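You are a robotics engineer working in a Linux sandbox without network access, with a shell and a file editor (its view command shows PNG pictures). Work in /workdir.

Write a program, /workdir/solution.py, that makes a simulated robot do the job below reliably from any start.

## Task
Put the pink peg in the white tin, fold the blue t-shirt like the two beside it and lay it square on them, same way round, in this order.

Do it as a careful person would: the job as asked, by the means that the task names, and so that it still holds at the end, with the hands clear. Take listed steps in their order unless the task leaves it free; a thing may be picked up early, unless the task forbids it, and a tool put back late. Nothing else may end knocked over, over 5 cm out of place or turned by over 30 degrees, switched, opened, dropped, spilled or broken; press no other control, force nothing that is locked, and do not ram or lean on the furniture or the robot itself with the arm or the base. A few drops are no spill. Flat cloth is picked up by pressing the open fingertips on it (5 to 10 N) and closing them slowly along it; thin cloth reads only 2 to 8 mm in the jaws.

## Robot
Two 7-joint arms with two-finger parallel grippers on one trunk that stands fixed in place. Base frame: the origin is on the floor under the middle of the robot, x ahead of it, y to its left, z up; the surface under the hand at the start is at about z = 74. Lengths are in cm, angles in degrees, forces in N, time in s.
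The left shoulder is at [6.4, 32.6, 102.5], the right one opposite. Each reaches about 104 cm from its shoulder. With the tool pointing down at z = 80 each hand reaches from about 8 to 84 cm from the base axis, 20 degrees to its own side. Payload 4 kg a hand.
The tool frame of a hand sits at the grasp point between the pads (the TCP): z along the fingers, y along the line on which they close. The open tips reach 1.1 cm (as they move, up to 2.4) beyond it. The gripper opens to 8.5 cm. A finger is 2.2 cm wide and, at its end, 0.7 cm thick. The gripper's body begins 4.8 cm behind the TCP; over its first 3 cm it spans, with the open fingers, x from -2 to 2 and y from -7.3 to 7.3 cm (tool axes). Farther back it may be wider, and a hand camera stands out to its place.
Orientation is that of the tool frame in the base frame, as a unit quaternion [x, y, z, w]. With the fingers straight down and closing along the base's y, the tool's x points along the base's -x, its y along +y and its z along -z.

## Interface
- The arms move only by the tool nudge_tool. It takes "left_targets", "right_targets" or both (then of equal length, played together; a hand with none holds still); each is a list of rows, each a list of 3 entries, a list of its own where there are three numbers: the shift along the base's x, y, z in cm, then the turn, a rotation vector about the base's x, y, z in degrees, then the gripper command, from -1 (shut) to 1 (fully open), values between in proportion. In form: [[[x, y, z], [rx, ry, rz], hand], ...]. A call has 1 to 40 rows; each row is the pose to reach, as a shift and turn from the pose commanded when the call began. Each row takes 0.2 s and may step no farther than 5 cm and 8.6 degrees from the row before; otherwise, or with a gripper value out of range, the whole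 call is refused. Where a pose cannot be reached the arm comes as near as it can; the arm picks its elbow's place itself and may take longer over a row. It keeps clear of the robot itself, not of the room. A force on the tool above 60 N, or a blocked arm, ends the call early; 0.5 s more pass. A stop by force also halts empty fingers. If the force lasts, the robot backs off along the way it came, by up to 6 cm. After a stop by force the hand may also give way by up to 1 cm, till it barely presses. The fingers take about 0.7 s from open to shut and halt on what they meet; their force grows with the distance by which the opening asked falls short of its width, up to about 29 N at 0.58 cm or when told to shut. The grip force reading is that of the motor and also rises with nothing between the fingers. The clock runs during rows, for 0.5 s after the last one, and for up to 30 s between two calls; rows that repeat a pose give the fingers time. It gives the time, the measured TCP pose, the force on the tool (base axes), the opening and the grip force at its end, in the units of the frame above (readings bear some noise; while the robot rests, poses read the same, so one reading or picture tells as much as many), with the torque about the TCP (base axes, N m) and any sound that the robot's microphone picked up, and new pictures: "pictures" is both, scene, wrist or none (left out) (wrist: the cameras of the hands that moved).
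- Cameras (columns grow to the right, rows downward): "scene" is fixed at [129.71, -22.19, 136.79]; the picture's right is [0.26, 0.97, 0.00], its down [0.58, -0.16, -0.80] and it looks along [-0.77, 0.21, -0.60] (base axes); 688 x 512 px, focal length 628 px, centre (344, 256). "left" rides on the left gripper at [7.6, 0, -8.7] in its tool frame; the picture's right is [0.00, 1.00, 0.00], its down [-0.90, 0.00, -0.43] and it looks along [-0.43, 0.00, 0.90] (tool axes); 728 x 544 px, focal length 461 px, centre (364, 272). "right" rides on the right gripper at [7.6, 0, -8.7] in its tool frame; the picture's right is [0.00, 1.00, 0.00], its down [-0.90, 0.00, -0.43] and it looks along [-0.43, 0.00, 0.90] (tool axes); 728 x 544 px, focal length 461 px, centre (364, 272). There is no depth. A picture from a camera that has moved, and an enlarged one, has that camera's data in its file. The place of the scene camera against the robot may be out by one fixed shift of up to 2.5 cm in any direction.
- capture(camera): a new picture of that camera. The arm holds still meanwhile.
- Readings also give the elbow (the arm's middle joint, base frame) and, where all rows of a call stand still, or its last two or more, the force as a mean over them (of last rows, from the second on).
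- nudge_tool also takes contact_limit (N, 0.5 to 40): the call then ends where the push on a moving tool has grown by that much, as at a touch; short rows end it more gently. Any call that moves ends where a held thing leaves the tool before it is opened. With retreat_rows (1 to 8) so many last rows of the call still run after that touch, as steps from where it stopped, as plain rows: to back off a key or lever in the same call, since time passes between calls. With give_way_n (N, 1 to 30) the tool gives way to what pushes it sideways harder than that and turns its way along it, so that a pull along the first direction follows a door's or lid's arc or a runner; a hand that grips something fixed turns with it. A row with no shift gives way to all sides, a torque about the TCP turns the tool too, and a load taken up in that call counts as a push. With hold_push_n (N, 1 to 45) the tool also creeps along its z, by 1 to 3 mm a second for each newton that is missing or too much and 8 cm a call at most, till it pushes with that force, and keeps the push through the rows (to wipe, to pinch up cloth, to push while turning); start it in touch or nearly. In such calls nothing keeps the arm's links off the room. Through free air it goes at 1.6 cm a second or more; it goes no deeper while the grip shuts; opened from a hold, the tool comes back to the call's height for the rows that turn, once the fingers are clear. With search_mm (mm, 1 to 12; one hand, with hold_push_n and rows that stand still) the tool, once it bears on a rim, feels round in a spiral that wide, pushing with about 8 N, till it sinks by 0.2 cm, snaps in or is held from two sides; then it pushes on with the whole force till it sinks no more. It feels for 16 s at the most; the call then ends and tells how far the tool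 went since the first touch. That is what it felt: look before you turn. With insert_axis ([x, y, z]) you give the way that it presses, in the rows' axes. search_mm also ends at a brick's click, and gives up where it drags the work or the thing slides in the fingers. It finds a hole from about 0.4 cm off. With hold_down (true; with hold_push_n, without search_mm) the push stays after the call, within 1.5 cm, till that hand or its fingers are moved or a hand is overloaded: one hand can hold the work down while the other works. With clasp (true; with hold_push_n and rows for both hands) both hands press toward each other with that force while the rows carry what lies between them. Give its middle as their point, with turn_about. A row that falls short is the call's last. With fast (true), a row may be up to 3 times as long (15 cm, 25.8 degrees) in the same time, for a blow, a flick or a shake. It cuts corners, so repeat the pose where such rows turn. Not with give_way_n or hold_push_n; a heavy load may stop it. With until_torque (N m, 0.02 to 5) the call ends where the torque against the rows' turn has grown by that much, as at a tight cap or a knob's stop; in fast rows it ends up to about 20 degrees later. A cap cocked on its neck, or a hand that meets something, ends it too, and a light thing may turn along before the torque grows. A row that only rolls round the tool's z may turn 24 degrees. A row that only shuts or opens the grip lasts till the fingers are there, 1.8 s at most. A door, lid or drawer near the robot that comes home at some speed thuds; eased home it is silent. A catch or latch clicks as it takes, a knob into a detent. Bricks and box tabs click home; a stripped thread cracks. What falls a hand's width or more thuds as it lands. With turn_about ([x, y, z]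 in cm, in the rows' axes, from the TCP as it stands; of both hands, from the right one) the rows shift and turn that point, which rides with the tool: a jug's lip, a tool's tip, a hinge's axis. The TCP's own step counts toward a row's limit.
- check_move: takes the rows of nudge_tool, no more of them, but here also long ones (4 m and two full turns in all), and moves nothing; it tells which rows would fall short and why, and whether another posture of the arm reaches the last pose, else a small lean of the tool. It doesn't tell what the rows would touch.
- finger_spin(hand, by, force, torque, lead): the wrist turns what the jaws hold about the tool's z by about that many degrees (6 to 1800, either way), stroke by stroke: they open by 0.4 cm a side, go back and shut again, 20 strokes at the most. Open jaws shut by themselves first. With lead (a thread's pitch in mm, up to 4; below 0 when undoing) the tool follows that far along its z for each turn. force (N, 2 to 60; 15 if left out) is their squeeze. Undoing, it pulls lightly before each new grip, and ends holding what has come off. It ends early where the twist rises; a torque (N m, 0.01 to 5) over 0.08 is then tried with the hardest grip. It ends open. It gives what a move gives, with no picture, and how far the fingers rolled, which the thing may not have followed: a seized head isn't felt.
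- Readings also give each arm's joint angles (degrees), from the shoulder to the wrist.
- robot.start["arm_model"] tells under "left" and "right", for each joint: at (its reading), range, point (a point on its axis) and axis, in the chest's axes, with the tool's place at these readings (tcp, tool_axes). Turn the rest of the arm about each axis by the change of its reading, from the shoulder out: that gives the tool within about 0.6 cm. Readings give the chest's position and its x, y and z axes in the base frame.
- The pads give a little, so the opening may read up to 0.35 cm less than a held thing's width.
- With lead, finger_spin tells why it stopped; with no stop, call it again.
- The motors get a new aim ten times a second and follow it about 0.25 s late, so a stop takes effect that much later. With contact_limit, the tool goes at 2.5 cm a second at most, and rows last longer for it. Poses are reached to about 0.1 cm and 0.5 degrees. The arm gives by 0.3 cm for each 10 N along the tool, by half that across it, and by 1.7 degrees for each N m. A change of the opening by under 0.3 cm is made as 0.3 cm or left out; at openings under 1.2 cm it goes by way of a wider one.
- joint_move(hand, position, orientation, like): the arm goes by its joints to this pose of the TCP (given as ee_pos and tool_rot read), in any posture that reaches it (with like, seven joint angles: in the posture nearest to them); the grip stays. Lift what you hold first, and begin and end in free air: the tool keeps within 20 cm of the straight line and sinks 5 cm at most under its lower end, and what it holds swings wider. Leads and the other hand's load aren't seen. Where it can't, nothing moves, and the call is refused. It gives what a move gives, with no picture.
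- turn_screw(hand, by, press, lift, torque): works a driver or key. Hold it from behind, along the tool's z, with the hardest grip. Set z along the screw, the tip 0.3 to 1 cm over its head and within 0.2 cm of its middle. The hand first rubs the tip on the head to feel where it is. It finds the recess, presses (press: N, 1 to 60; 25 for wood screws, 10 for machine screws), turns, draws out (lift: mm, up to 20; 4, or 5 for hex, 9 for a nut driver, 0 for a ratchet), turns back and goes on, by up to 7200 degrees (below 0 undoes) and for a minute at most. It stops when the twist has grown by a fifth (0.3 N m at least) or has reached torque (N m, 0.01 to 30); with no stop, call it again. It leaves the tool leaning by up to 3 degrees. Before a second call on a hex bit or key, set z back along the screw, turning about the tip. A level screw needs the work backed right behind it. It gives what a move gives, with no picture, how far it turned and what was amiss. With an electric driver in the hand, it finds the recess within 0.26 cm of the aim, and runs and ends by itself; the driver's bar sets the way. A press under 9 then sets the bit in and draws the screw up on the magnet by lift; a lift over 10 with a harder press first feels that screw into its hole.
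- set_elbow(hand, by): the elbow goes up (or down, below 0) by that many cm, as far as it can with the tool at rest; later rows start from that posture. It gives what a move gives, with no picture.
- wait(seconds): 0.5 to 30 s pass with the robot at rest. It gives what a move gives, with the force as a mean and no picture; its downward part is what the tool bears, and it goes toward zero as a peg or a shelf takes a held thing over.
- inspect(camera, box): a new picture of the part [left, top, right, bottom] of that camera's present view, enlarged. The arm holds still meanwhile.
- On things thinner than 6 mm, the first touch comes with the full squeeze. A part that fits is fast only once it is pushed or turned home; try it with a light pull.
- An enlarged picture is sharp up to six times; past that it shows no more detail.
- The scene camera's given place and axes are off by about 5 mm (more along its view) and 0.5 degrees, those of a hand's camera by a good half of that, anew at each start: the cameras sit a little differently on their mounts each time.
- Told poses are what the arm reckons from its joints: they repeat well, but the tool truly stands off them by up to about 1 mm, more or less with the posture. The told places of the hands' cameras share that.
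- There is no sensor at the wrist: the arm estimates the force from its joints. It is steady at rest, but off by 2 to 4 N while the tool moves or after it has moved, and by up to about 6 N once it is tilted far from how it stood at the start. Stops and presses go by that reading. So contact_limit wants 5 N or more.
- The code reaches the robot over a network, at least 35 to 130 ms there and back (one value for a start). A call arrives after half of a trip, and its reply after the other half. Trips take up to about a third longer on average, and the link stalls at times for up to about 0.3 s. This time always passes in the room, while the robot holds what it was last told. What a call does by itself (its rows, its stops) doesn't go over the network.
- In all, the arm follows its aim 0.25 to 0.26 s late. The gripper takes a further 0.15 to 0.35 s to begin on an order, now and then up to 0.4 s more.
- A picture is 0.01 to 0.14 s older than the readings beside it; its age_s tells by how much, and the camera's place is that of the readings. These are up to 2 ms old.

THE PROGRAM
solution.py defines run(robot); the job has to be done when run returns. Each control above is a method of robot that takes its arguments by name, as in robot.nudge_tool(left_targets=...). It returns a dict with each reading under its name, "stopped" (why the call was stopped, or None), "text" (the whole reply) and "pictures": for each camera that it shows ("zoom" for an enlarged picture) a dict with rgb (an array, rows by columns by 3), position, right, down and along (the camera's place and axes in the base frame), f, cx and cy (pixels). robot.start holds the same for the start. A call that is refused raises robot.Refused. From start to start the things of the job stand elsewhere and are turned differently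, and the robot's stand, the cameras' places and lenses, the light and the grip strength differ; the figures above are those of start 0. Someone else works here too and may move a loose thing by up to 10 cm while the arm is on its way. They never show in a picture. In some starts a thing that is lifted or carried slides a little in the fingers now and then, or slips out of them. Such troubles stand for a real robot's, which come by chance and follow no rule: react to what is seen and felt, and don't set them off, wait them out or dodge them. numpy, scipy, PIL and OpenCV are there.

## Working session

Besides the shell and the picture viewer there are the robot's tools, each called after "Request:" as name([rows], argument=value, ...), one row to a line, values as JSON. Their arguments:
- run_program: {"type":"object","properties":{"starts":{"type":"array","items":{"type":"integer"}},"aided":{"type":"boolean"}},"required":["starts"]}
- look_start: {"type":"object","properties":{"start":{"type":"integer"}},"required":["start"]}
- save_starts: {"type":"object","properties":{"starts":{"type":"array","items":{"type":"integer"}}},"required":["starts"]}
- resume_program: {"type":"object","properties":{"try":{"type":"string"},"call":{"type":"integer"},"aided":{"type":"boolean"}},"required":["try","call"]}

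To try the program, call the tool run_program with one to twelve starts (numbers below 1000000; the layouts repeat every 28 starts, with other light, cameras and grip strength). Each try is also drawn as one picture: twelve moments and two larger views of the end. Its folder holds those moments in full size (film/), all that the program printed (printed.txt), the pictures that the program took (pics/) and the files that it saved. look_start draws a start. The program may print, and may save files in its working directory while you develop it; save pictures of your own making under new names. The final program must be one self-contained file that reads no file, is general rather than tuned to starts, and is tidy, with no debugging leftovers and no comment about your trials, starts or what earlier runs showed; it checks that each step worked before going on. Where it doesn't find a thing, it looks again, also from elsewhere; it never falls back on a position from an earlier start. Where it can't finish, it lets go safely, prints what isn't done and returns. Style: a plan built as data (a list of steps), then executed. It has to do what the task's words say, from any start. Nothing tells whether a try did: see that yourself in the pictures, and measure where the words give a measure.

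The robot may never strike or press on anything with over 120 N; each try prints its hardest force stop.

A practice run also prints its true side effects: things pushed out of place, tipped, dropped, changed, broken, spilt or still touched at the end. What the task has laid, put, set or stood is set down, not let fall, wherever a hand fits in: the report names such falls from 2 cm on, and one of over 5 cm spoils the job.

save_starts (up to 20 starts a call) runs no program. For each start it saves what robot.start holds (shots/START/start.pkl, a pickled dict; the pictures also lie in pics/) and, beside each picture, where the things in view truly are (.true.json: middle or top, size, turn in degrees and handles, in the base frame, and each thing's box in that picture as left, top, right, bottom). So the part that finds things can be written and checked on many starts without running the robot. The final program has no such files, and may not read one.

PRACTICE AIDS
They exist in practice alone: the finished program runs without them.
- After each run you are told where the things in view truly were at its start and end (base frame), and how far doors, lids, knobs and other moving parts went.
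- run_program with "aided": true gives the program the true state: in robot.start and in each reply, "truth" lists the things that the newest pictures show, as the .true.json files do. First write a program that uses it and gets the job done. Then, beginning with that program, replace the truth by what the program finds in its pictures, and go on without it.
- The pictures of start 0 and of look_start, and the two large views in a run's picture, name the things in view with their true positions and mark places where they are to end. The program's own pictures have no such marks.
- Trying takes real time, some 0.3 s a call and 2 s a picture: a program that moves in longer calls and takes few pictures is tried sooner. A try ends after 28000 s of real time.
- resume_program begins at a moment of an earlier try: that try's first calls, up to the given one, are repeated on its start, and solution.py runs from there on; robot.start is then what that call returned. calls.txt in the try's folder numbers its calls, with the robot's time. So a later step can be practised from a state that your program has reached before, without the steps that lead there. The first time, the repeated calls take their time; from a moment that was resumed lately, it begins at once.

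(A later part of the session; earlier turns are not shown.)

Request:
run_program(starts=[240,241,242,243,244,245,246,247,248,249,250,251], aided=true)

```text
start 240: the program ran to its end; ended at 285 s after 139 calls; force stops 0; side effects: none; picture: runs/040_start240/film.png
truly, at the start (base frame, cm): pink peg middle [56.1, 36.2, 74.7], turned 125.0 degrees; pelota tin top [77.2, -29.5, 74.4], turned -90.0 degrees; blue t-shirt middle [64.1, 9.9, 75.0], its own corners (two of the hem, then the upper outer ends) [[53.8, 20.4, 74.2], [49.5, -1.9, 74.2], [76.2, -10.2, 74.3], [59.3, 27.4, 74.1]], the middle of its top edge [79.6, 16.1, 74.2], 58% lying open; folded red t-shirt middle [55.7, -28.7, 77.1], turned -94.0 degrees; folded yellow t-shirt middle [56.7, -28.8, 75.0], turned -96.0 degrees; wing nut middle [48.5, 51.3, 75.2], turned -90.0 degrees; wing nut middle [54.0, 51.3, 75.2], turned -90.0 degrees; buffer middle [42.9, 51.7, 74.6], turned -90.0 degrees; wing nut middle [59.5, 51.3, 75.2], turned -90.0 degrees; buffer middle [37.7, 51.7, 74.6], turned -90.0 degrees
truly, at the end (base frame, cm): pink peg middle [76.7, -29.3, 75.1], turned -93.0 degrees; pelota tin top [77.2, -29.5, 74.4], turned -90.0 degrees; blue t-shirt middle [54.4, -28.7, 79.4], its own corners (two of the hem, then the upper outer ends) [[63.0, -23.4, 79.1], [62.2, -31.0, 78.7], [55.9, -24.1, 80.9], [56.2, -29.4, 78.6]], the middle of its top edge [64.2, -29.8, 78.8], 26% lying open; wing nut middle [48.5, 51.3, 75.2], turned -90.0 degrees; wing nut middle [54.0, 51.3, 75.2], turned -90.0 degrees; buffer middle [42.9, 51.7, 74.6], turned -90.0 degrees; buffer middle [37.7, 51.7, 74.6], turned -90.0 degrees; wing nut middle [59.5, 51.3, 75.2], turned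 -90.0 degrees; buffer middle [32.5, 51.7, 74.6], turned -90.0 degrees; bearing ring middle [37.5, 64.0, 75.0], turned -90.0 degrees; folded red t-shirt middle [55.7, -28.7, 77.1], turned -94.0 degrees; drum head middle [57.5, 65.0, 75.1], turned -90.0 degrees; folded yellow t-shirt middle [56.7, -28.8, 75.0], turned -96.0 degrees
Setback: stopped in row 2 (right hand): the held thing left the tool; the commanded pose is now the measured one
Done: the peg is in the tin and the folded t-shirt lies on the pile.

start 241: the program ran to its end; ended at 283 s after 132 calls; force stops 0; side effects: none; picture: runs/040_start241/film.png
truly, at the start (base frame, cm): pink peg middle [49.1, 36.6, 74.7], turned -92.0 degrees; pelota tin top [72.2, -24.5, 74.4], turned -90.0 degrees; blue t-shirt middle [56.2, 16.8, 75.0], its own corners (two of the hem, then the upper outer ends) [[48.3, 29.2, 74.2], [39.4, 8.4, 74.2], [63.8, -5.4, 74.3], [55.2, 34.9, 74.1]], the middle of its top edge [72.6, 19.6, 74.2], 58% lying open; folded red t-shirt middle [51.4, -24.5, 77.1], turned -89.0 degrees; wing nut middle [54.5, 56.3, 75.2], turned -90.0 degrees; folded yellow t-shirt middle [52.4, -24.1, 75.0], turned -92.0 degrees; wing nut middle [49.0, 56.3, 75.2], turned -90.0 degrees; white tin middle [72.2, -24.5, 75.5], turned -90.0 degrees; buffer middle [27.5, 56.7, 74.6], turned -90.0 degrees
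truly, at the end (base frame, cm): pink peg middle [72.0, -24.5, 75.1], turned -93.0 degrees; pelota tin top [72.2, -24.5, 74.4], turned -90.0 degrees; blue t-shirt middle [50.6, -24.3, 79.3], its own corners (two of the hem, then the upper outer ends) [[57.5, -23.9, 78.9], [58.5, -25.8, 78.9], [51.7, -18.1, 80.2], [53.8, -20.5, 79.3]], the middle of its top edge [61.1, -23.7, 78.3], 26% lying open; buffer middle [27.5, 56.7, 74.6], turned -90.0 degrees; folded red t-shirt middle [51.4, -24.5, 77.1], turned -89.0 degrees; folded yellow t-shirt middle [52.4, -24.1, 75.0], turned -92.0 degrees
Done: the peg is in the tin and the folded t-shirt lies on the pile.

start 242: the program ran to its end; ended at 274 s after 132 calls; force stops 0; side effects: none; picture: runs/040_start242/film.png
truly, at the start (base frame, cm): pink peg middle [51.7, 45.9, 74.7], turned -88.0 degrees; pelota tin top [72.2, -19.5, 74.4], turned -90.0 degrees; blue t-shirt middle [57.3, 22.0, 75.0], its own corners (two of the hem, then the upper outer ends) [[47.9, 33.4, 74.2], [41.7, 11.6, 74.2], [67.6, 0.9, 74.3], [54.1, 39.9, 74.1]], the middle of its top edge [73.2, 26.8, 74.2], 58% lying open; wing nut middle [49.0, 61.3, 75.2], turned -90.0 degrees; wing nut middle [54.5, 61.3, 75.2], turned -90.0 degrees; wing nut middle [43.5, 61.3, 75.2], turned -90.0 degrees; folded red t-shirt middle [50.4, -20.0, 77.1], turned -90.0 degrees; folded yellow t-shirt middle [51.4, -19.7, 75.0], turned -93.0 degrees; buffer middle [32.7, 61.7, 74.6], turned -90.0 degrees; buffer middle [27.5, 61.7, 74.6], turned -90.0 degrees
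truly, at the end (base frame, cm): pink peg middle [72.1, -19.6, 75.1], turned -91.0 degrees; pelota tin top [72.2, -19.5, 74.4], turned -90.0 degrees; blue t-shirt middle [50.0, -20.0, 79.4], its own corners (two of the hem, then the upper outer ends) [[56.1, -18.7, 79.0], [55.7, -20.6, 78.7], [51.2, -14.9, 80.9], [55.2, -20.6, 78.7]], the middle of its top edge [60.4, -20.2, 78.3], 27% lying open; wing nut middle [49.0, 61.3, 75.2], turned -90.0 degrees; wing nut middle [43.5, 61.3, 75.2], turned -90.0 degrees; wing nut middle [54.5, 61.3, 75.2], turned -90.0 degrees; buffer middle [37.9, 61.7, 74.6], turned -90.0 degrees; folded red t-shirt middle [50.4, -20.0, 77.1], turned -90.0 degrees; buffer middle [32.7, 61.7, 74.6], turned -90.0 degrees; folded yellow t-shirt middle [51.4, -19.7, 75.0], turned -93.0 degrees; buffer middle [27.5, 61.7, 74.6], turned -90.0 degrees
Done: the peg is in the tin and the folded t-shirt lies on the pile.

start 243: the program ran to its end; ended at 279 s after 132 calls; force stops 0; side effects: none; picture: runs/040_start243/film.png
truly, at the start (base frame, cm): pink peg middle [53.1, 23.4, 74.7], turned 76.0 degrees; pelota tin top [77.2, -34.5, 74.4], turned -90.0 degrees; blue t-shirt middle [62.3, 1.9, 75.0], its own corners (two of the hem, then the upper outer ends) [[54.7, 14.5, 74.2], [45.4, -6.1, 74.2], [69.4, -20.4, 74.3], [61.8, 20.1, 74.1]], the middle of its top edge [78.8, 4.4, 74.2], 58% lying open; folded red t-shirt middle [56.0, -37.9, 77.1], turned -90.0 degrees; folded yellow t-shirt middle [57.0, -37.6, 75.0], turned -93.0 degrees; wing nut middle [48.5, 46.3, 75.2], turned -90.0 degrees; wing nut middle [54.0, 46.3, 75.2], turned -90.0 degrees; buffer middle [42.9, 46.7, 74.6], turned -90.0 degrees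; wing nut middle [59.5, 46.3, 75.2], turned -90.0 degrees; buffer middle [37.7, 46.7, 74.6], turned -90.0 degrees; buffer middle [32.5, 46.7, 74.6], turned -90.0 degrees; white tin middle [77.2, -34.5, 75.5], turned -90.0 degrees
truly, at the end (base frame, cm): pink peg middle [76.8, -34.6, 75.1], turned 90.0 degrees; pelota tin top [77.2, -34.5, 74.4], turned -90.0 degrees; blue t-shirt middle [54.6, -38.2, 79.3], its own corners (two of the hem, then the upper outer ends) [[65.1, -34.4, 79.0], [63.2, -39.0, 78.9], [54.8, -33.8, 80.5], [55.0, -34.8, 79.0]], the middle of its top edge [64.7, -37.2, 79.0], 27% lying open; wing nut middle [48.5, 46.3, 75.2], turned -90.0 degrees; wing nut middle [54.0, 46.3, 75.2], turned -90.0 degrees; buffer middle [42.9, 46.7, 74.6], turned -90.0 degrees; buffer middle [37.7, 46.7, 74.6], turned -90.0 degrees; wing nut middle [59.5, 46.3, 75.2], turned -90.0 degrees; buffer middle [32.5, 46.7, 74.6], turned -90.0 degrees; bearing ring middle [37.5, 59.0, 75.0], turned -90.0 degrees; drum head middle [57.5, 60.0, 75.1], turned -90.0 degrees; folded red t-shirt middle [56.0, -37.9, 77.1], turned -90.0 degrees; folded yellow t-shirt middle [57.0, -37.6, 75.0], turned -92.0 degrees
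Done: the peg is in the tin and the folded t-shirt lies on the pile.

start 244: the program ran to its end; ended at 276 s after 134 calls; force stops 0; side effects: none; picture: runs/040_start244/film.png
truly, at the start (base frame, cm): pink peg middle [43.8, 41.9, 74.7], turned 113.0 degrees; pelota tin top [72.2, -24.5, 74.4], turned -90.0 degrees; blue t-shirt middle [58.8, 15.0, 75.0], its own corners (two of the hem, then the upper outer ends) [[49.5, 26.4, 74.2], [43.2, 4.6, 74.2], [69.0, -6.1, 74.3], [55.7, 32.9, 74.1]], the middle of its top edge [74.8, 19.8, 74.2], 58% lying open; folded red t-shirt middle [50.4, -24.8, 77.1], turned -95.0 degrees; folded yellow t-shirt middle [51.4, -24.9, 75.0], turned -98.0 degrees; white tin middle [72.2, -24.5, 75.5], turned -90.0 degrees; wing nut middle [49.0, 56.3, 75.2], turned -90.0 degrees; wing nut middle [43.5, 56.3, 75.2], turned -90.0 degrees; wing nut middle [54.5, 56.3, 75.2], turned -90.0 degrees
truly, at the end (base frame, cm): pink peg middle [71.7, -24.3, 75.1], turned -91.0 degrees; pelota tin top [72.2, -24.5, 74.4], turned -90.0 degrees; blue t-shirt middle [49.3, -24.9, 79.3], its own corners (two of the hem, then the upper outer ends) [[59.6, -21.4, 78.6], [57.1, -26.5, 79.4], [49.7, -19.1, 80.0], [50.4, -24.4, 78.6]], the middle of its top edge [59.2, -26.4, 78.3], 25% lying open; wing nut middle [49.0, 56.3, 75.2], turned -90.0 degrees; wing nut middle [43.5, 56.3, 75.2], turned -90.0 degrees; wing nut middle [54.5, 56.3, 75.2], turned -90.0 degrees; buffer middle [37.9, 56.7, 74.6], turned -90.0 degrees; buffer middle [32.7, 56.7, 74.6], turned -90.0 degrees; buffer middle [27.5, 56.7, 74.6], turned -90.0 degrees; folded red t-shirt middle [50.3, -24.8, 77.1], turned -95.0 degrees; folded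 yellow t-shirt middle [51.4, -25.0, 75.0], turned -98.0 degrees
Done: the peg is in the tin and the folded t-shirt lies on the pile.

start 245: the program ran to its end; ended at 275 s after 132 calls; force stops 0; side effects: none; picture: runs/040_start245/film.png
truly, at the start (base frame, cm): pink peg middle [56.2, 29.8, 74.7], turned -163.0 degrees; pelota tin top [77.2, -34.5, 74.4], turned -90.0 degrees; blue t-shirt middle [64.1, 1.5, 75.0], its own corners (two of the hem, then the upper outer ends) [[56.5, 14.1, 74.2], [47.2, -6.5, 74.2], [71.2, -20.8, 74.3], [63.5, 19.7, 74.1]], the middle of its top edge [80.6, 4.0, 74.2], 58% lying open; folded red t-shirt middle [55.3, -35.6, 77.1], turned -85.0 degrees; folded yellow t-shirt middle [56.5, -34.8, 75.0], turned -88.0 degrees; white tin middle [77.2, -34.5, 75.5], turned -90.0 degrees; wing nut middle [48.5, 46.3, 75.2], turned -90.0 degrees; buffer middle [42.9, 46.7, 74.6], turned -90.0 degrees; buffer middle [37.7, 46.7, 74.6], turned -90.0 degrees
truly, at the end (base frame, cm): pink peg middle [76.9, -34.1, 75.1], turned -89.0 degrees; pelota tin top [77.2, -34.5, 74.4], turned -90.0 degrees; blue t-shirt middle [54.9, -35.2, 79.3], its own corners (two of the hem, then the upper outer ends) [[62.9, -31.8, 79.8], [63.1, -37.4, 78.8], [56.4, -28.8, 79.7], [59.7, -37.6, 79.5]], the middle of its top edge [66.2, -33.8, 78.7], 28% lying open; wing nut middle [48.5, 46.3, 75.2], turned -90.0 degrees; wing nut middle [54.0, 46.3, 75.2], turned -90.0 degrees; buffer middle [42.9, 46.7, 74.6], turned -90.0 degrees; buffer middle [37.7, 46.7, 74.6], turned -90.0 degrees; wing nut middle [59.5, 46.3, 75.2], turned -90.0 degrees; buffer middle [32.5, 46.7, 74.6], turned -90.0 degrees; folded red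 t-shirt middle [55.3, -35.6, 77.1], turned -85.0 degrees; folded yellow t-shirt middle [56.5, -34.8, 75.0], turned -88.0 degrees
Done: the peg is in the tin and the folded t-shirt lies on the pile.

start 246: the program ran to its end; ended at 286 s after 137 calls; force stops 0; side effects: none; picture: runs/040_start246/film.png
truly, at the start (base frame, cm): pink peg middle [57.7, 34.3, 74.7], turned 83.0 degrees; pelota tin top [67.2, -24.5, 74.4], turned -90.0 degrees; blue t-shirt middle [48.8, 12.8, 75.0], its own corners (two of the hem, then the upper outer ends) [[39.7, 24.3, 74.2], [33.1, 2.7, 74.2], [58.7, -8.4, 74.3], [45.9, 30.8, 74.1]], the middle of its top edge [64.9, 17.4, 74.2], 58% lying open; folded red t-shirt middle [46.7, -27.9, 77.1], turned -91.0 degrees; folded yellow t-shirt middle [47.7, -27.7, 75.0], turned -94.0 degrees; white tin middle [67.2, -24.5, 75.5], turned -90.0 degrees; wing nut middle [44.0, 56.3, 75.2], turned -90.0 degrees; wing nut middle [49.5, 56.3, 75.2], turned -90.0 degrees; wing nut middle [38.5, 56.3, 75.2], turned -90.0 degrees; buffer middle [32.9, 56.7, 74.6], turned -90.0 degrees; buffer middle [27.7, 56.7, 74.6], turned -90.0 degrees
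truly, at the end (base frame, cm): pink peg middle [67.0, -24.7, 75.1], turned 91.0 degrees; pelota tin top [67.2, -24.5, 74.4], turned -90.0 degrees; blue t-shirt middle [45.4, -28.4, 79.4], its own corners (two of the hem, then the upper outer ends) [[56.0, -23.9, 79.1], [54.0, -29.2, 78.7], [45.1, -24.3, 80.0], [46.2, -25.4, 79.2]], the middle of its top edge [54.1, -26.9, 78.9], 26% lying open; wing nut middle [49.5, 56.3, 75.2], turned -90.0 degrees; wing nut middle [44.0, 56.3, 75.2], turned -90.0 degrees; wing nut middle [38.5, 56.3, 75.2], turned -90.0 degrees; buffer middle [32.9, 56.7, 74.6], turned -90.0 degrees; buffer middle [27.7, 56.7, 74.6], turned -90.0 degrees; folded red t-shirt middle [46.7, -27.9, 77.1], turned -91.0 degrees; buffer middle [22.5, 56.7, 74.6], turned -90.0 degrees; folded yellow t-shirt middle [47.7, -27.7, 75.0], turned -94.0 degrees
Done: the peg is in the tin and the folded t-shirt lies on the pile.

start 247: the program ran to its end; ended at 274 s after 132 calls; force stops 0; side effects: none; picture: runs/040_start247/film.png
truly, at the start (base frame, cm): pink peg middle [63.1, 33.2, 74.7], turned -174.0 degrees; pelota tin top [72.2, -24.5, 74.4], turned -90.0 degrees; blue t-shirt middle [59.3, 14.9, 75.0], its own corners (two of the hem, then the upper outer ends) [[50.4, 26.7, 74.2], [43.3, 5.2, 74.2], [68.7, -6.5, 74.3], [56.8, 32.9, 74.1]], the middle of its top edge [75.4, 19.1, 74.2], 58% lying open; folded red t-shirt middle [51.5, -26.4, 77.1], turned -81.0 degrees; folded yellow t-shirt middle [52.6, -25.2, 75.0], turned -83.0 degrees; wing nut middle [49.0, 56.3, 75.2], turned -90.0 degrees; wing nut middle [54.5, 56.3, 75.2], turned -90.0 degrees; white tin middle [72.2, -24.5, 75.5], turned -90.0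 degrees; wing nut middle [43.5, 56.3, 75.2], turned -90.0 degrees; buffer middle [37.9, 56.7, 74.6], turned -90.0 degrees; buffer middle [32.7, 56.7, 74.6], turned -90.0 degrees; buffer middle [27.5, 56.7, 74.6], turned -90.0 degrees; drum head middle [52.5, 70.0, 75.1], turned -90.0 degrees
truly, at the end (base frame, cm): pink peg middle [71.9, -24.5, 75.1], turned -91.0 degrees; pelota tin top [72.2, -24.5, 74.4], turned -90.0 degrees; blue t-shirt middle [50.3, -26.5, 79.4], its own corners (two of the hem, then the upper outer ends) [[59.0, -22.5, 78.8], [57.6, -25.8, 79.0], [50.4, -21.0, 80.1], [52.7, -23.8, 78.7]], the middle of its top edge [60.1, -24.8, 78.3], 26% lying open; wing nut middle [49.0, 56.3, 75.2], turned -90.0 degrees; wing nut middle [43.5, 56.3, 75.2], turned -90.0 degrees; wing nut middle [54.5, 56.3, 75.2], turned -90.0 degrees; buffer middle [37.9, 56.7, 74.6], turned -90.0 degrees; buffer middle [32.7, 56.7, 74.6], turned -90.0 degrees; buffer middle [27.5, 56.7, 74.6], turned -90.0 degrees; folded red t-shirt middle [51.5, -26.4, 77.1], turned -81.0 degrees; folded yellow t-shirt middle [52.6, -25.2, 75.0], turned -83.0 degrees
Done: the peg is in the tin and the folded t-shirt lies on the pile.

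start 248: the program ran to its end; ended at 288 s after 132 calls; force stops 0; side effects: none; picture: runs/040_start248/film.png
truly, at the start (base frame, cm): pink peg middle [51.7, 41.8, 74.7], turned 11.0 degrees; pelota tin top [72.2, -24.5, 74.4], turned -90.0 degrees; blue t-shirt middle [55.3, 13.2, 75.0], its own corners (two of the hem, then the upper outer ends) [[47.7, 25.8, 74.2], [38.4, 5.2, 74.2], [62.4, -9.1, 74.3], [54.7, 31.4, 74.1]], the middle of its top edge [71.8, 15.7, 74.2], 58% lying open; folded red t-shirt middle [49.9, -22.1, 77.1], turned -85.0 degrees; folded yellow t-shirt middle [51.1, -21.3, 75.0], turned -88.0 degrees; wing nut middle [54.5, 56.3, 75.2], turned -90.0 degrees; wing nut middle [49.0, 56.3, 75.2], turned -90.0 degrees; wing nut middle [43.5, 56.3, 75.2], turned -90.0 degrees; buffer middle [37.9, 56.7, 74.6], turned -90.0 degrees; buffer middle [32.7, 56.7, 74.6], turned -90.0 degrees; drum head middle [52.5, 70.0, 75.1], turned -90.0 degrees; buffer middle [27.5, 56.7, 74.6], turned -90.0 degrees; white tin middle [72.2, -24.5, 75.5], turned -90.0 degrees
truly, at the end (base frame, cm): pink peg middle [72.1, -24.6, 75.1], turned 90.0 degrees; pelota tin top [72.2, -24.5, 74.4], turned -90.0 degrees; blue t-shirt middle [48.9, -22.7, 79.3], its own corners (two of the hem, then the upper outer ends) [[57.4, -18.5, 79.2], [56.7, -23.1, 78.5], [47.0, -15.5, 79.8], [50.5, -20.6, 78.6]], the middle of its top edge [59.2, -22.1, 78.3], 25% lying open; wing nut middle [49.0, 56.3, 75.2], turned -90.0 degrees; wing nut middle [43.5, 56.3, 75.2], turned -90.0 degrees; wing nut middle [54.5, 56.3, 75.2], turned -90.0 degrees; buffer middle [37.9, 56.7, 74.6], turned -90.0 degrees; buffer middle [32.7, 56.7, 74.6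], turned -90.0 degrees; buffer middle [27.5, 56.7, 74.6], turned -90.0 degrees; folded red t-shirt middle [49.9, -22.1, 77.1], turned -85.0 degrees; folded yellow t-shirt middle [51.1, -21.3, 75.0], turned -88.0 degrees
Done: the peg is in the tin and the folded t-shirt lies on the pile.

start 249: the program ran to its end; ended at 268 s after 137 calls; force stops 0; side effects: none; picture: runs/040_start249/film.png
truly, at the start (base frame, cm): pink peg middle [47.6, 28.5, 74.7], turned -136.0 degrees; pelota tin top [77.2, -34.5, 74.4], turned -90.0 degrees; blue t-shirt middle [68.6, 1.8, 75.0], its own corners (two of the hem, then the upper outer ends) [[60.2, 13.9, 74.2], [52.2, -7.3, 74.2], [77.1, -20.0, 74.3], [66.9, 19.9, 74.1]], the middle of its top edge [84.9, 5.3, 74.2], 58% lying open; folded red t-shirt middle [55.6, -32.6, 77.1], turned -86.0 degrees; folded yellow t-shirt middle [56.8, -32.0, 75.0], turned -89.0 degrees; white tin middle [77.2, -34.5, 75.5], turned -90.0 degrees; buffer middle [42.9, 46.7, 74.6], turned -90.0 degrees; wing nut middle [48.5, 46.3, 75.2], turned -90.0 degrees; buffer middle [37.7, 46.7, 74.6], turned -90.0 degrees; buffer middle [32.5, 46.7, 74.6], turned -90.0 degrees; wing nut middle [54.0, 46.3, 75.2], turned -90.0 degrees
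truly, at the end (base frame, cm): pink peg middle [77.4, -34.5, 75.1], turned -88.0 degrees; pelota tin top [77.2, -34.5, 74.4], turned -90.0 degrees; blue t-shirt middle [57.1, -0.7, 75.4], its own corners (two of the hem, then the upper outer ends) [[57.3, -10.2, 75.8], [68.1, -7.4, 75.0], [55.8, -3.4, 75.5], [60.6, -2.7, 76.0]], the middle of its top edge [57.6, -9.4, 76.4], 27% lying open; wing nut middle [48.5, 46.3, 75.2], turned -90.0 degrees; wing nut middle [54.0, 46.3, 75.2], turned -90.0 degrees; buffer middle [42.9, 46.7, 74.6], turned -90.0 degrees; buffer middle [37.7, 46.7, 74.6], turned -90.0 degrees; wing nut middle [59.5, 46.3, 75.2], turned -90.0 degrees; buffer middle [32.5, 46.7, 74.6], turned -90.0 degrees; bearing ring middle [37.5, 59.0, 75.0], turned -90.0 degrees; drum head middle [57.5, 60.0, 75.1], turned -90.0 degrees
Setback: the shoulders of the t-shirt do not lie flat
Setback: the shoulders of the t-shirt do not lie flat
Setback: the shoulders of the t-shirt do not lie flat
Not done: fold the t-shirt in half; lay the t-shirt on the pile; square it up with the pile, its collar in the middle

start 250: the program ran to its end; ended at 284 s after 134 calls; force stops 0; side effects: none; picture: runs/040_start250/film.png
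truly, at the start (base frame, cm): pink peg middle [56.7, 37.5, 74.7], turned 147.0 degrees; pelota tin top [72.2, -29.5, 74.4], turned -90.0 degrees; blue t-shirt middle [61.7, 13.7, 75.0], its own corners (two of the hem, then the upper outer ends) [[53.7, 26.0, 74.2], [45.1, 5.1, 74.2], [69.6, -8.4, 74.3], [60.6, 31.8, 74.1]], the middle of its top edge [78.1, 16.7, 74.2], 58% lying open; folded red t-shirt middle [49.0, -26.7, 77.1], turned -91.0 degrees; folded yellow t-shirt middle [50.0, -26.5, 75.0], turned -94.0 degrees; wing nut middle [49.0, 51.3, 75.2], turned -90.0 degrees; wing nut middle [43.5, 51.3, 75.2], turned -90.0 degrees; wing nut middle [54.5, 51.3, 75.2], turned -90.0 degrees; buffer middle [37.9, 51.7, 74.6], turned -90.0 degrees; buffer middle [32.7, 51.7, 74.6], turned -90.0 degrees; buffer middle [27.5, 51.7, 74.6], turned -90.0 degrees
truly, at the end (base frame, cm): pink peg middle [71.8, -29.8, 75.1], turned -91.0 degrees; pelota tin top [72.2, -29.5, 74.4], turned -90.0 degrees; blue t-shirt middle [46.9, -27.1, 79.4], its own corners (two of the hem, then the upper outer ends) [[58.6, -22.1, 78.7], [56.9, -26.4, 78.8], [48.1, -21.5, 79.7], [42.7, -29.1, 78.9]], the middle of its top edge [56.5, -25.3, 79.7], 25% lying open; wing nut middle [49.0, 51.3, 75.2], turned -90.0 degrees; wing nut middle [43.5, 51.3, 75.2], turned -90.0 degrees; wing nut middle [54.5, 51.3, 75.2], turned -90.0 degrees; buffer middle [37.9, 51.7, 74.6], turned -90.0 degrees; buffer middle [32.7, 51.7, 74.6], turned -90.0 degrees; buffer middle [27.5, 51.7, 74.6], turned -90.0 degrees; drum head middle [52.5, 65.0, 75.1], turned -90.0 degrees; folded red t-shirt middle [49.0, -26.7, 77.1], turned -91.0 degrees; bearing ring middle [32.5, 64.0, 75.0], turned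 -90.0 degrees; folded yellow t-shirt middle [50.0, -26.5, 75.0], turned -94.0 degrees
Not done: square it up with the pile, its collar in the middle

start 251: the program ran to its end; ended at 279 s after 132 calls; force stops 0; side effects: none; picture: runs/040_start251/film.png
truly, at the start (base frame, cm): pink peg middle [42.3, 33.9, 74.7], turned 159.0 degrees; pelota tin top [72.2, -34.5, 74.4], turned -90.0 degrees; blue t-shirt middle [56.2, 4.0, 75.0], its own corners (two of the hem, then the upper outer ends) [[50.6, 17.6, 74.2], [38.2, -1.4, 74.2], [59.8, -19.1, 74.3], [58.3, 22.0, 74.1]], the middle of its top edge [72.8, 4.0, 74.2], 58% lying open; folded red t-shirt middle [51.0, -31.9, 77.1], turned -100.0 degrees; folded yellow t-shirt middle [52.0, -32.1, 75.0], turned -103.0 degrees; wing nut middle [49.0, 46.3, 75.2], turned -90.0 degrees; wing nut middle [54.5, 46.3, 75.2], turned -90.0 degrees; wing nut middle [43.5, 46.3, 75.2], turned -90.0 degrees; white tin middle [72.2, -34.5, 75.5], turned -90.0 degrees; buffer middle [37.9, 46.7, 74.6], turned -90.0 degrees; buffer middle [27.5, 46.7, 74.6], turned -90.0 degrees
truly, at the end (base frame, cm): pink peg middle [71.9, -34.1, 75.1], turned -91.0 degrees; pelota tin top [72.2, -34.5, 74.4], turned -90.0 degrees; blue t-shirt middle [49.1, -31.6, 79.4], its own corners (two of the hem, then the upper outer ends) [[56.7, -34.6, 79.2], [57.1, -36.1, 79.3], [51.3, -25.7, 80.4], [47.7, -27.8, 79.1]], the middle of its top edge [59.1, -33.5, 78.4], 24% lying open; wing nut middle [49.0, 46.3, 75.2], turned -90.0 degrees; wing nut middle [43.5, 46.3, 75.2], turned -90.0 degrees; wing nut middle [54.5, 46.3, 75.2], turned -90.0 degrees; buffer middle [37.9, 46.7, 74.6], turned -90.0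 degrees; buffer middle [32.7, 46.7, 74.6], turned -90.0 degrees; buffer middle [27.5, 46.7, 74.6], turned -90.0 degrees; drum head middle [52.5, 60.0, 75.1], turned -90.0 degrees; bearing ring middle [32.5, 59.0, 75.0], turned -90.0 degrees; folded red t-shirt middle [51.0, -31.9, 77.1], turned -100.0 degrees; folded yellow t-shirt middle [52.0, -32.1, 75.0], turned -103.0 degrees
Done: the peg is in the tin and the folded t-shirt lies on the pile.
```

```bash
cd /workdir && ls && ls runs | tail -20 && cat dev/final.sh dev/build.sh && cat dev/var.py && wc -l src/*
```

```text
cand.py
dev
final_036.py
pics
runs
shots
solution.py
src
src_009
src_013
src_021
src_033
src_039
start0
view
036_start307
036_start308
036_start309
036_start310
036_start311
037_start301
038_start301
039_start301
040_start240
040_start241
040_start242
040_start243
040_start244
040_start245
040_start246
040_start247
040_start248
040_start249
040_start250
040_start251
cd /workdir && python - <<'P'
parts=[open(f'src/{n}.py').read().strip('\n') for n in('p1_base','p2_peg','p3_cloth','p4_plan')]
open('solution.py','w').write('\n\n\n'.join(parts)+'\n')
import ast,re,collections
src=open('solution.py').read(); t=ast.parse(src)
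loads=collections.Counter([n.id for n in ast.walk(t) if isinstance(n,ast.Name) and isinstance(n.ctx,ast.Load)]+[n.attr for n in ast.walk(t) if isinstance(n,ast.Attribute) and isinstance(n.ctx,ast.Load)])
defs=[n.name for n in ast.walk(t) if isinstance(n,(ast.FunctionDef,ast.ClassDef))]+[n.id for n in ast.walk(t) if isinstance(n,ast.Name) and isinstance(n.ctx,ast.Store)]+[n.attr for n in ast.walk(t) if isinstance(n,ast.Attribute) and isinstance(n.ctx,ast.Store)]
print('unused:',sorted({d for d in defs if not loads[d]}))
for f in ast.walk(t):
    if isinstance(f,ast.FunctionDef):
        L={n.id for n in ast.walk(f) if isinstance(n,ast.Name) and isinstance(n.ctx,ast.Load)}
        u=[n.id for n in ast.walk(f) if isinstance(n,ast.Name) and isinstance(n.ctx,ast.Store) and n.id not in L and n.id!='_']+[a.arg for a in f.args.args if a.arg not in L and a.arg!='self']
        if u: print(f.name,u)
print('long lines:',[i+1 for i,l in enumerate(src.split('\n')) if len(l)>120],'lines',src.count('\n'))
print('io:',re.findall(r'open\(|pickle|truth|imwrite|import os',src))
P
cd /workdir && cat src/p1_base.py src/p2_peg.py src/p3_cloth.py src/p4_plan.py dev/logs.py dev/hooks.py dev/var.py > solution.py && python -c "
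import ast,sys; ast.parse(open('solution.py').read())
import importlib.util as u; s=u.spec_from_file_location('S','solution.py'); m=u.module_from_spec(s); s.loader.exec_module(m); print('ok')"
FORCE={}
_w=Arms.width; _g=Arms.grip; FAKE=[]
def _grip(self,hands,opening,**k):
    FAKE.clear(); _g(self,hands,opening,**k)
    if opening==0 and TAG[0] in FORCE: FAKE.append(FORCE.pop(TAG[0])); log('M0 forced miss',FAKE)
Arms.grip=_grip; Arms.width=lambda self,hand: 0.1 if hand in FAKE else _w(self,hand)
F=lambda **k:dict(FORCE=k)
VAR={240:F(c3='left'),241:F(c3='left'),242:F(c3='left'),243:F(c3='right'),244:F(c4='left'),245:F(c4='left'),246:F(c4='right'),247:F(c4='right'),
     248:F(c1='left'),249:F(c1='right'),250:F(c2='left'),251:F(c2='right')}
  506 src/p1_base.py
  148 src/p2_peg.py
  372 src/p3_cloth.py
   42 src/p4_plan.py
 1068 total
```

```bash
cd /workdir && cat src/p3_cloth.py
```

```text
# ---------------------------------------------------------------- handling cloth

def pinch(job, grips, least=0.17, thickness=0.3):
    """Presses the open fingertips on the cloth, closes them along it and returns where they hold it.

    A hand that has missed takes a wider bite, farther from the edge, while the other one holds on.
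    """
    arms = job.arms

    def point(hand):
        return grips[hand].xy + 0.5 * job.misses.count(hand) * unit(heading_of(centroid(job.shirt) - grips[hand].xy))

    def over(hand, height):
        _, heading, lean, opening = grips[hand]
        pose = reach(hand, above(point(hand), thickness), heading, lean,
                     min(opening + job.misses.count(hand), OPEN), level=True)
        slant = 1.1 * np.radians(pose.lean)
        return pose._replace(tip=pose.tip + np.r_[slant, height + np.linalg.norm(slant)])

    arms.approach({hand: over(hand, 9) for hand in HANDS})
    if not all(still_there(arms.picture(hand), 'blue', job.shirt, 0.4, point(hand)) for hand in HANDS):
        raise Setback('the t-shirt is not where it was seen')
    empty = HANDS
    for _ in range(2):
        arms.move([{hand: over(hand, height) for hand in empty} for height in (3, 0.3)])
        arms.press(empty, rest=10)
        arms.grip(empty, 0, hold_push_n=CLOTH_PUSH)
        empty = [hand for hand in empty if arms.width(hand) < least]
        if not empty:
            return {hand: point(hand) for hand in HANDS}
        job.misses += empty
        arms.grip(empty, 2.5)
        arms.rise(empty, 3)
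    raise Setback('a pinch took too little cloth')


def carry(job, waypoints, **options):
    job.arms.move(waypoints, **options)
    if not all(job.arms.holds(hand) for hand in HANDS):
        raise Setback('the t-shirt slipped out of the fingers')


def release(job, opening, strokes):
    """Opens both hands, strokes the pinched edge out flat, and lifts them clear."""
    arms = job.arms
    arms.grip(HANDS, opening)
    arms.move([{hand: arms.shifted(hand, strokes[hand] + (0, 0, height)) for hand in HANDS} for height in (0, 2.5)],
              step=1.5)
    arms.rise(HANDS, 7)


def inside_hem(hem):
    return hem.point + HEM_INSET * (unit(hem.before) + unit(hem.after))


def inside_cuff(sleeve):
    return sleeve.point + 1.8 * unit(sleeve.after) + 1.2 * unit(sleeve.before)


def print_spots(job, height):
    """Points, half a centimetre apart, where the shirt shows its white print."""
    (x0, y0), (x1, y1) = job.shirt.min(axis=0), job.shirt.max(axis=0)
    spots = np.array([(x, y) for x in np.arange(x0, x1, 0.5) for y in np.arange(y0, y1, 0.5)])
    white = spots[job.view.shows('white', spots, height)]
    return white[[cv2.pointPolygonTest(job.shirt.astype(np.float32), tuple(spot), True) > 1.5 for spot in white]]


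def shows_print(job, height=1.0):
    return len(print_spots(job, height)) > 150


def long_edges(job):
    """The lines of the shirt's near and far edge in the job's frame."""
    u, v = job.frame.uv(job.shirt)
    body, middle = (u > u.min() + 6) & (u < u.max() - 5), (v.min() + v.max()) / 2
    return [fit_line(u[body & side], v[body & side]) for side in (v < middle, v > middle)]


def frame_on_fold(job):
    """Sets the frame along the first fold, and returns the hem corner and sleeve tip across from it."""
    job.frame = job.frame.along(long_edges(job)[0])
    u, v = job.frame.uv(job.shirt)
    return [sharp_corner(job.shirt, job.shirt[np.argmax(v + slant * u)]) for slant in (-1.0, 0.15)]


def frame_on_middle(job):
    """Sets the frame along the middle of the folded shirt, and returns its width at both ends."""
    near, far = long_edges(job)
    u, _ = job.frame.uv(job.shirt)
    job.frame = job.frame.along((near + far) / 2)
    return np.polyval(far - near, [u.min() + 6, u.max() - 6])


# ---------------------------------------------------------------- folding

def spread_and_fold_first_side(job):
    """Hangs the shirt out by one side, lays it face down toward the robot and folds that side in."""
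    arms, job.frame = job.arms, None
    job.locate_pile()
    job.locate_shirt()
    side = free_side(job.shirt)
    if side is None:
        raise Setback('no side of the t-shirt lies free')
    hem, sleeve = side
    corner, cuff = inside_hem(hem), inside_cuff(sleeve)
    heading = heading_of(cuff - SHOULDER['left'][:2]) - 10
    ducking = np.clip(2.2 * (corner[0] - 40), 0, 28) * (hem.after < 45)
    pinch(job, {'left': Grip(cuff, heading, 10 * unit(heading)),
                'right': Grip(corner, hem.after, ducking * unit(hem.after + 15))})

    pile_side = outline_of(job.pile)[:, 1].max()
    middle = np.array([max(51.0, job.table_edge + 15.5), max(8.0, pile_side + 10.5 + SHIRT_LENGTH / 2)])
    frame = Frame(middle - SHIRT_LENGTH / 2 * unit(LAY_HEADING), LAY_HEADING)
    forward = unit(LAY_HEADING - 90)
    far, near, sleeve_near = 31.0, -13.0, -21.3
    hem_landing, sleeve_landing = -3.7, 1.5
    hanging_heading = {'left': 25.0, 'right': 45.0}
    final_heading = {'left': wrap(heading + LAY_HEADING + 61 - sleeve.after), 'right': LAY_HEADING}

    def hands(hem_v, hem_height, sleeve_v, sleeve_height, lean=0.0, turned=0.0, slack=0.0):
        tips = {'right': above(frame.xy(HEM_INSET + slack, hem_v), hem_height),
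                'left': above(frame.xy(HEM_INSET + HEM_TO_CUFF - slack, sleeve_v), sleeve_height)}
        return {hand: reach(hand, tips[hand], blend(hanging_heading[hand], final_heading[hand], turned), lean * forward)
                for hand in HANDS}

    def hanging(v, height, lean, slack=0.0):
        return hands(v, height, v, height + SLEEVE_REACH, lean, slack=slack)

    halfway = (cuff + frame.xy(HEM_INSET + HEM_TO_CUFF, far - 4)) / 2
    swung = unit((heading_of(cuff - corner) + LAY_HEADING) / 2)
    carry(job, [{'left': arms.shifted('left', (-1, 2, 10)), 'right': arms.shifted('right', (0, 0, 6))}])
    carry(job, [{'left': reach('left', above(halfway, 28), 0, 30 * unit(0)),
                 'right': reach('right', above(halfway - 30 * swung, 22), 15, max(ducking, 15) * unit(15))},
                hanging(far - 3, 42.5, 42, 0.3), hanging(far, 42, 45, 0.3)], rest=3)
    carry(job, [hanging(far, 37.5, 45, 0.3), hanging(far - 9, 30, 40, 0.2), hanging(near + 4, 5, 8),
                hands(near, 1.5, sleeve_near, 3)], step=3.5)
    carry(job, [hands(blend(near, hem_landing, share), 1.2 + 3.8 * rise,
                      blend(sleeve_near, sleeve_landing, share), 1.3 + 11 * rise, turned=share)
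                for share, rise in arc(6)], step=3.5)
    release(job, 3.0, dict.fromkeys(HANDS, np.r_[4.5 * forward, 0]))
    job.frame = frame


def first_side_folded(job):
    """Whether the shirt lies face down, with a straight fold and the other side spread out."""
    if job.frame is None:
        return False
    job.locate_shirt(job.frame.xy(SHIRT_LENGTH / 2, -7))
    hem, sleeve = (job.frame.uv(corner.point) for corner in frame_on_fold(job))
    u, v = job.frame.uv(job.shirt)
    return (not shows_print(job) and abs(np.ptp(u) - SHIRT_LENGTH) < 4 and v.min() > -3
            and abs(hem[1] - FOLD_TO_HEM) < 4 and abs(sleeve[1] - FOLD_TO_SLEEVE) < 5)


def fold_second_side(job):
    """Takes the far hem corner and cuff and turns them in, pulling the sleeve straight on the way."""
    hem, sleeve = frame_on_fold(job)
    frame = job.frame
    if frame.uv(hem.point)[1] < FOLDED_WIDTH + 2 or frame.uv(sleeve.point)[1] < FOLDED_WIDTH + 10:
        raise Setback('the second side of the t-shirt does not lie flat')
    headings = {'left': frame.heading - 175, 'right': frame.heading}
    held = pinch(job, {'left': Grip(inside_cuff(sleeve), headings['left']),
                       'right': Grip(inside_hem(hem), headings['right'])})
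    start = {hand: frame.uv(held[hand]) for hand in HANDS}
    collar = frame.uv(job.shirt)[0].max()
    spread = {'left': np.array([collar - CUFF_TO_COLLAR, start['right'][1] + SLEEVE_REACH]), 'right': start['right']}
    landing, short = {'left': 1.9, 'right': 1.3}, {'left': 2.4, 'right': 0.3}

    def pose(hand, share, rise):
        u, v = blend(start[hand], spread[hand], min(1.0, 2.7 * share))
        radius = spread[hand][1] - DRAWN_IN - FOLDED_WIDTH
        xy = frame.xy(u, blend(v, FOLDED_WIDTH - radius + short[hand], share))
        return reach(hand, above(xy, blend(0.5, landing[hand], share) + 0.8 * radius * rise), headings[hand])

    job.arms.rise(HANDS, 1.0)
    carry(job, [{hand: pose(hand, share, rise) for hand in HANDS} for share, rise in arc(7)], step=3.5)
    release(job, 3.0, dict.fromkeys(HANDS, np.r_[4.5 * unit(frame.heading + 90), 0]))


def second_side_folded(job):
    first_fold = job.frame
    job.locate_shirt(first_fold.xy(SHIRT_LENGTH / 2, 3))
    widths = frame_on_middle(job)
    _, v = job.frame.uv(job.shirt)
    if np.abs(widths - FOLDED_WIDTH).max() < 4.5 and np.abs(v).max() < FOLDED_WIDTH / 2 + 4.5:
        return True
    job.frame = first_fold
    return False


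def fold_in_half(job):
    """Takes the shoulders and brings the collar end down onto the hem, drawing it taut on the way."""
    job.hem_width, width = frame_on_middle(job)
    u, v = job.frame.uv(job.shirt)
    hem = np.median(u[(u < u.min() + 10) & (np.abs(v) < 7)]) + DRAWN_IN
    frame = job.frame = Frame(job.frame.xy(hem, 0), job.frame.heading)
    u = u - hem
    across = {hand: SIDE[hand] * (width / 2 - CORNER_INSET) for hand in HANDS}
    shoulder = {hand: u[np.abs(v - across[hand]) < 0.5].max(initial=0) for hand in HANDS}
    if min(shoulder.values()) < SHIRT_LENGTH - 8:
        raise Setback('the shoulders of the t-shirt do not lie flat')
    headings = {'left': frame.heading - 90, 'right': frame.heading + 90}
    first_lean = {'left': -10 * unit(frame.heading), 'right': 25 * unit(frame.heading - 100)}
    last_lean = {'left': UPRIGHT, 'right': 14 * unit(frame.heading - 45)}
    held = pinch(job, {hand: Grip(frame.xy(shoulder[hand] - CORNER_INSET, across[hand]), headings[hand],
                                  first_lean[hand], 4.0) for hand in HANDS})

    def pose(hand, share, rise):
        first, aside = frame.uv(held[hand])
        last = u.max() - first + HALF_FOLD_SHORT
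        aside += SIDE[hand] * SHOULDER_SPREAD[hand] * min(1.0, 2 * share)
        height = blend(0.5, 2.8, share) + HALF_FOLD_ARC * (first - last) * rise
        return reach(hand, above(frame.xy(blend(first, last, share), aside), height),
                     headings[hand], blend(first_lean[hand], last_lean[hand], share))

    job.arms.rise(HANDS, 1.0)
    carry(job, [{hand: pose(hand, share, rise) for hand in HANDS} for share, rise in arc(9)], step=3.5)
    release(job, 3.0, {'left': np.r_[-3.5 * unit(frame.heading), 1.0],
                       'right': np.r_[-3.5 * unit(frame.heading - 35), 0.3]})


def folded_in_half(job):
    job.locate_shirt(job.frame.xy(SHIRT_LENGTH / 4, -6))
    frame_on_middle(job)
    u, _ = job.frame.uv(job.shirt)
    job.hem_to_fold = u.max()
    return np.ptp(u) < SHIRT_LENGTH / 2 + 7 and shows_print(job)


# ---------------------------------------------------------------- the pile

def corner_grips(job, frame, width):
    """Bites across the two open corners, wide enough to take in the hem under the shoulders."""
    u, v = frame.uv(job.shirt)
    ends = {hand: u[np.abs(SIDE[hand] * v - (width / 2 - CORNER_INSET)) < 0.4].min(initial=3) for hand in HANDS}
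    inner = max(0.3, 2 * u.max() - SHIRT_LENGTH + 2.4, *ends.values())
    spread = np.clip(width - job.hem_width, 0, 2)
    depth = CORNER_INSET + (inner + np.mean(list(ends.values())) + spread) / 2
    grips = {}
    for hand, turn, tilt in (('left', -135, 10), ('right', -45, 16)):
        inset, heading = np.clip(depth - ends[hand], CORNER_INSET, 2.5), frame.heading + turn
        xy = frame.xy(depth, SIDE[hand] * (width / 2 - inset))
        grips[hand] = Grip(xy, heading, tilt * unit(heading), 3.2 * inset)
    return grips


def lay_on_pile(job):
    """Takes all layers at the two open corners, lets the fold hang, and lays it down fold first."""
    arms = job.arms
    width = frame_on_middle(job)[0]
    frame = Frame(job.frame.xy(job.frame.uv(job.shirt)[0].max() - job.hem_to_fold, 0), job.frame.heading)
    u, v = frame.uv(job.shirt)
    if np.ptp(u) > SHIRT_LENGTH / 2 + 7 or np.abs(v).max() > FOLDED_WIDTH / 2 + 4.5:
        raise Setback('the folded t-shirt does not lie flat on the table')
    job.locate_pile(job.pile.centre - (3, 0))
    grips = corner_grips(job, frame, width)
    held = {hand: frame.uv(xy) for hand, xy in pinch(job, grips, least=0.5, thickness=0.6).items()}
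    hang = u.max() - np.mean([held[hand][0] for hand in HANDS])
    source = Frame(frame.xy(u.max(), 0), frame.heading - 180)
    pile = frame_of(job.pile)
    target = Frame(pile.xy(-TOUCH_DOWN, 0.3), pile.heading)

    def hands(place, ahead, height):
        leans = {'left': 15 * unit(place.heading - 90), 'right': 16 * unit(place.heading + 110)}
        return {hand: reach(hand, above(place.xy(ahead, 0.3 * SIDE[hand] - held[hand][1]), height),
                            min(grips[hand].heading + place.heading - source.heading, 143), leans[hand])
                for hand in HANDS}

    def laying(place, base, end):
        return [hands(place, 0, base + hang - 0.5), hands(place, 6, base + hang - 4),
                hands(place, (end + 3) / 2, base + hang / 2), hands(place, end - 3, base + 4.3)]

    lifting = laying(source, 0, hang)[::-1]
    carry(job, lifting[:2], step=3, rest=1)
    uncovered = np.array([frame.xy(a, b) for a in np.arange(1.0, 6.1) for b in np.arange(-7.0, 7.1)])
    if arms.picture('left').shows('blue', uncovered).mean() > 0.2:
        job.misses += HANDS
        raise Setback('a corner of the hem stayed on the table')
    halfway = Frame((source.origin + target.origin) / 2, (source.heading + target.heading) / 2)
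    carry(job, lifting[2:] + [hands(source, 0, 25), hands(halfway, 0, 30), hands(target, 0, 29)], step=3, rest=2)
    if not still_there(arms.picture('left'), 'red', outline_of(job.pile), PILE_HEIGHT - 0.4, job.pile.centre):
        raise Setback('the pile is not where it was seen')
    end = TOUCH_DOWN + hang - np.ptp(u) / 2 - 0.5
    carry(job, laying(target, PILE_HEIGHT, end) + [hands(target, end, PILE_HEIGHT + 1.3)], step=2.5)
    release(job, 4.5, dict.fromkeys(HANDS, np.array([0, 0, 0.5])))
    pat(job, [(along, aside) for along in (-8, -4, 0, 4, 7.5) for aside in (-4.3, 4.3)])


def over_pile(job, place, height, opening):
    tip = above(frame_of(job.pile).xy(*place), PILE_HEIGHT + height)
    return {'right': reach('right', tip, job.pile.heading, opening=opening, level=True)}


def pat(job, places):
    """Presses the shirt flat on the pile with the fingertips, one place after the other."""
    job.arms.travel(over_pile(job, places[0], 10, 4.0))
    heights = (5.5, 2.2, 1.2, 1.2, 5.5)
    job.arms.move([over_pile(job, place, height, 4.0) for place in places for height in heights], step=3)
    job.arms.rise(['right'], 5)


def slide(job, place, shift):
    """Presses on the shirt at a place on the pile and slides it there; the cloth lags behind the fingers."""
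    arms = job.arms
    stroke = (np.linalg.norm(shift) + SLIDE_LAG) * unit(heading_of(shift @ frame_of(job.pile).axes))
    arms.travel(over_pile(job, place, 10, OPEN))
    arms.move([over_pile(job, place, 0.5, OPEN)], step=2)
    arms.press(['right'], rest=2)
    arms.move([{'right': arms.shifted('right', np.r_[stroke, 0])}], step=0.5, rest=1, hold_push_n=CLOTH_PUSH)
    arms.rise(['right'], 8)


def shirt_on_pile(job):
    """Looks for the shirt on the pile, and keeps its outline if it is there."""
    outlines = job.look_at(job.pile.centre).patches('blue', PILE_HEIGHT + 1.0, join=5)
    found = bool(outlines) and area(outlines[0]) > 150 and distance(centroid(outlines[0]), job.pile.centre) < 10
    if found:
        job.shirt = outlines[0]
    return found


def lies_on_pile(job):
    if shirt_on_pile(job):
        return True
    job.locate_shirt(job.frame.xy(SHIRT_LENGTH / 4, -6))
    return False


def worst_misfit(job):
    """The place and shift that would best centre the shirt: lengthwise, or crosswise at one of its ends."""
    u, v = frame_of(job.pile).uv(job.shirt)
    along = (u.min() + u.max()) / 2
    misfits = [((along, 0), np.array([-along, 0]))]
    for end in (along - 6, along + 5):
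        across = v[np.abs(u - end) < 2]
        if len(across):
            aside = (across.min() + across.max()) / 2
            misfits.append(((end, aside), np.array([0, -aside])))
    return max(misfits, key=lambda misfit: np.linalg.norm(misfit[1]))


def edge_error(job):
    """The largest distance between an edge of the shirt and the same edge of the pile."""
    u, v = frame_of(job.pile).uv(job.shirt)
    edges = np.array([-u.min(), u.max(), -v.min(), v.max()])
    return np.abs(edges - np.repeat([job.pile.length, job.pile.width], 2) / 2).max()


def collar_offset(job):
    """How far beside the shirt's middle the collar lies: the print's ball and lettering line up with it."""
    frame = frame_of(job.pile)
    u, v = frame.uv(job.shirt)
    printed = frame.uv(print_spots(job, PILE_HEIGHT + 1.5)).T
    up = printed[:, 0] - printed[:, 0].min()
    ball, lettering = printed[up < BALL_SIZE].mean(axis=0), printed[(up >= BALL_SIZE) & (up < PRINT_SIZE)].mean(axis=0)
    collar = blend(ball, lettering, (u.max() - 2 - ball[0]) / (lettering[0] - ball[0]))
    shoulders = v[u > u.max() - 5]
    return collar[1] - (shoulders.min() + shoulders.max()) / 2


def square_up(job):
    """Slides the shirt into place, but only if it is well off, since sliding also shifts its layers."""
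    place, shift = worst_misfit(job)
    if edge_error(job) > TOLERANCE - 0.4 and np.linalg.norm(shift) > 0.7:
        slide(job, place, shift)


def lies_square(job):
    return (shirt_on_pile(job) and edge_error(job) < TOLERANCE
            and shows_print(job, PILE_HEIGHT + 1.5) and abs(collar_offset(job)) < COLLAR_TOLERANCE)
```

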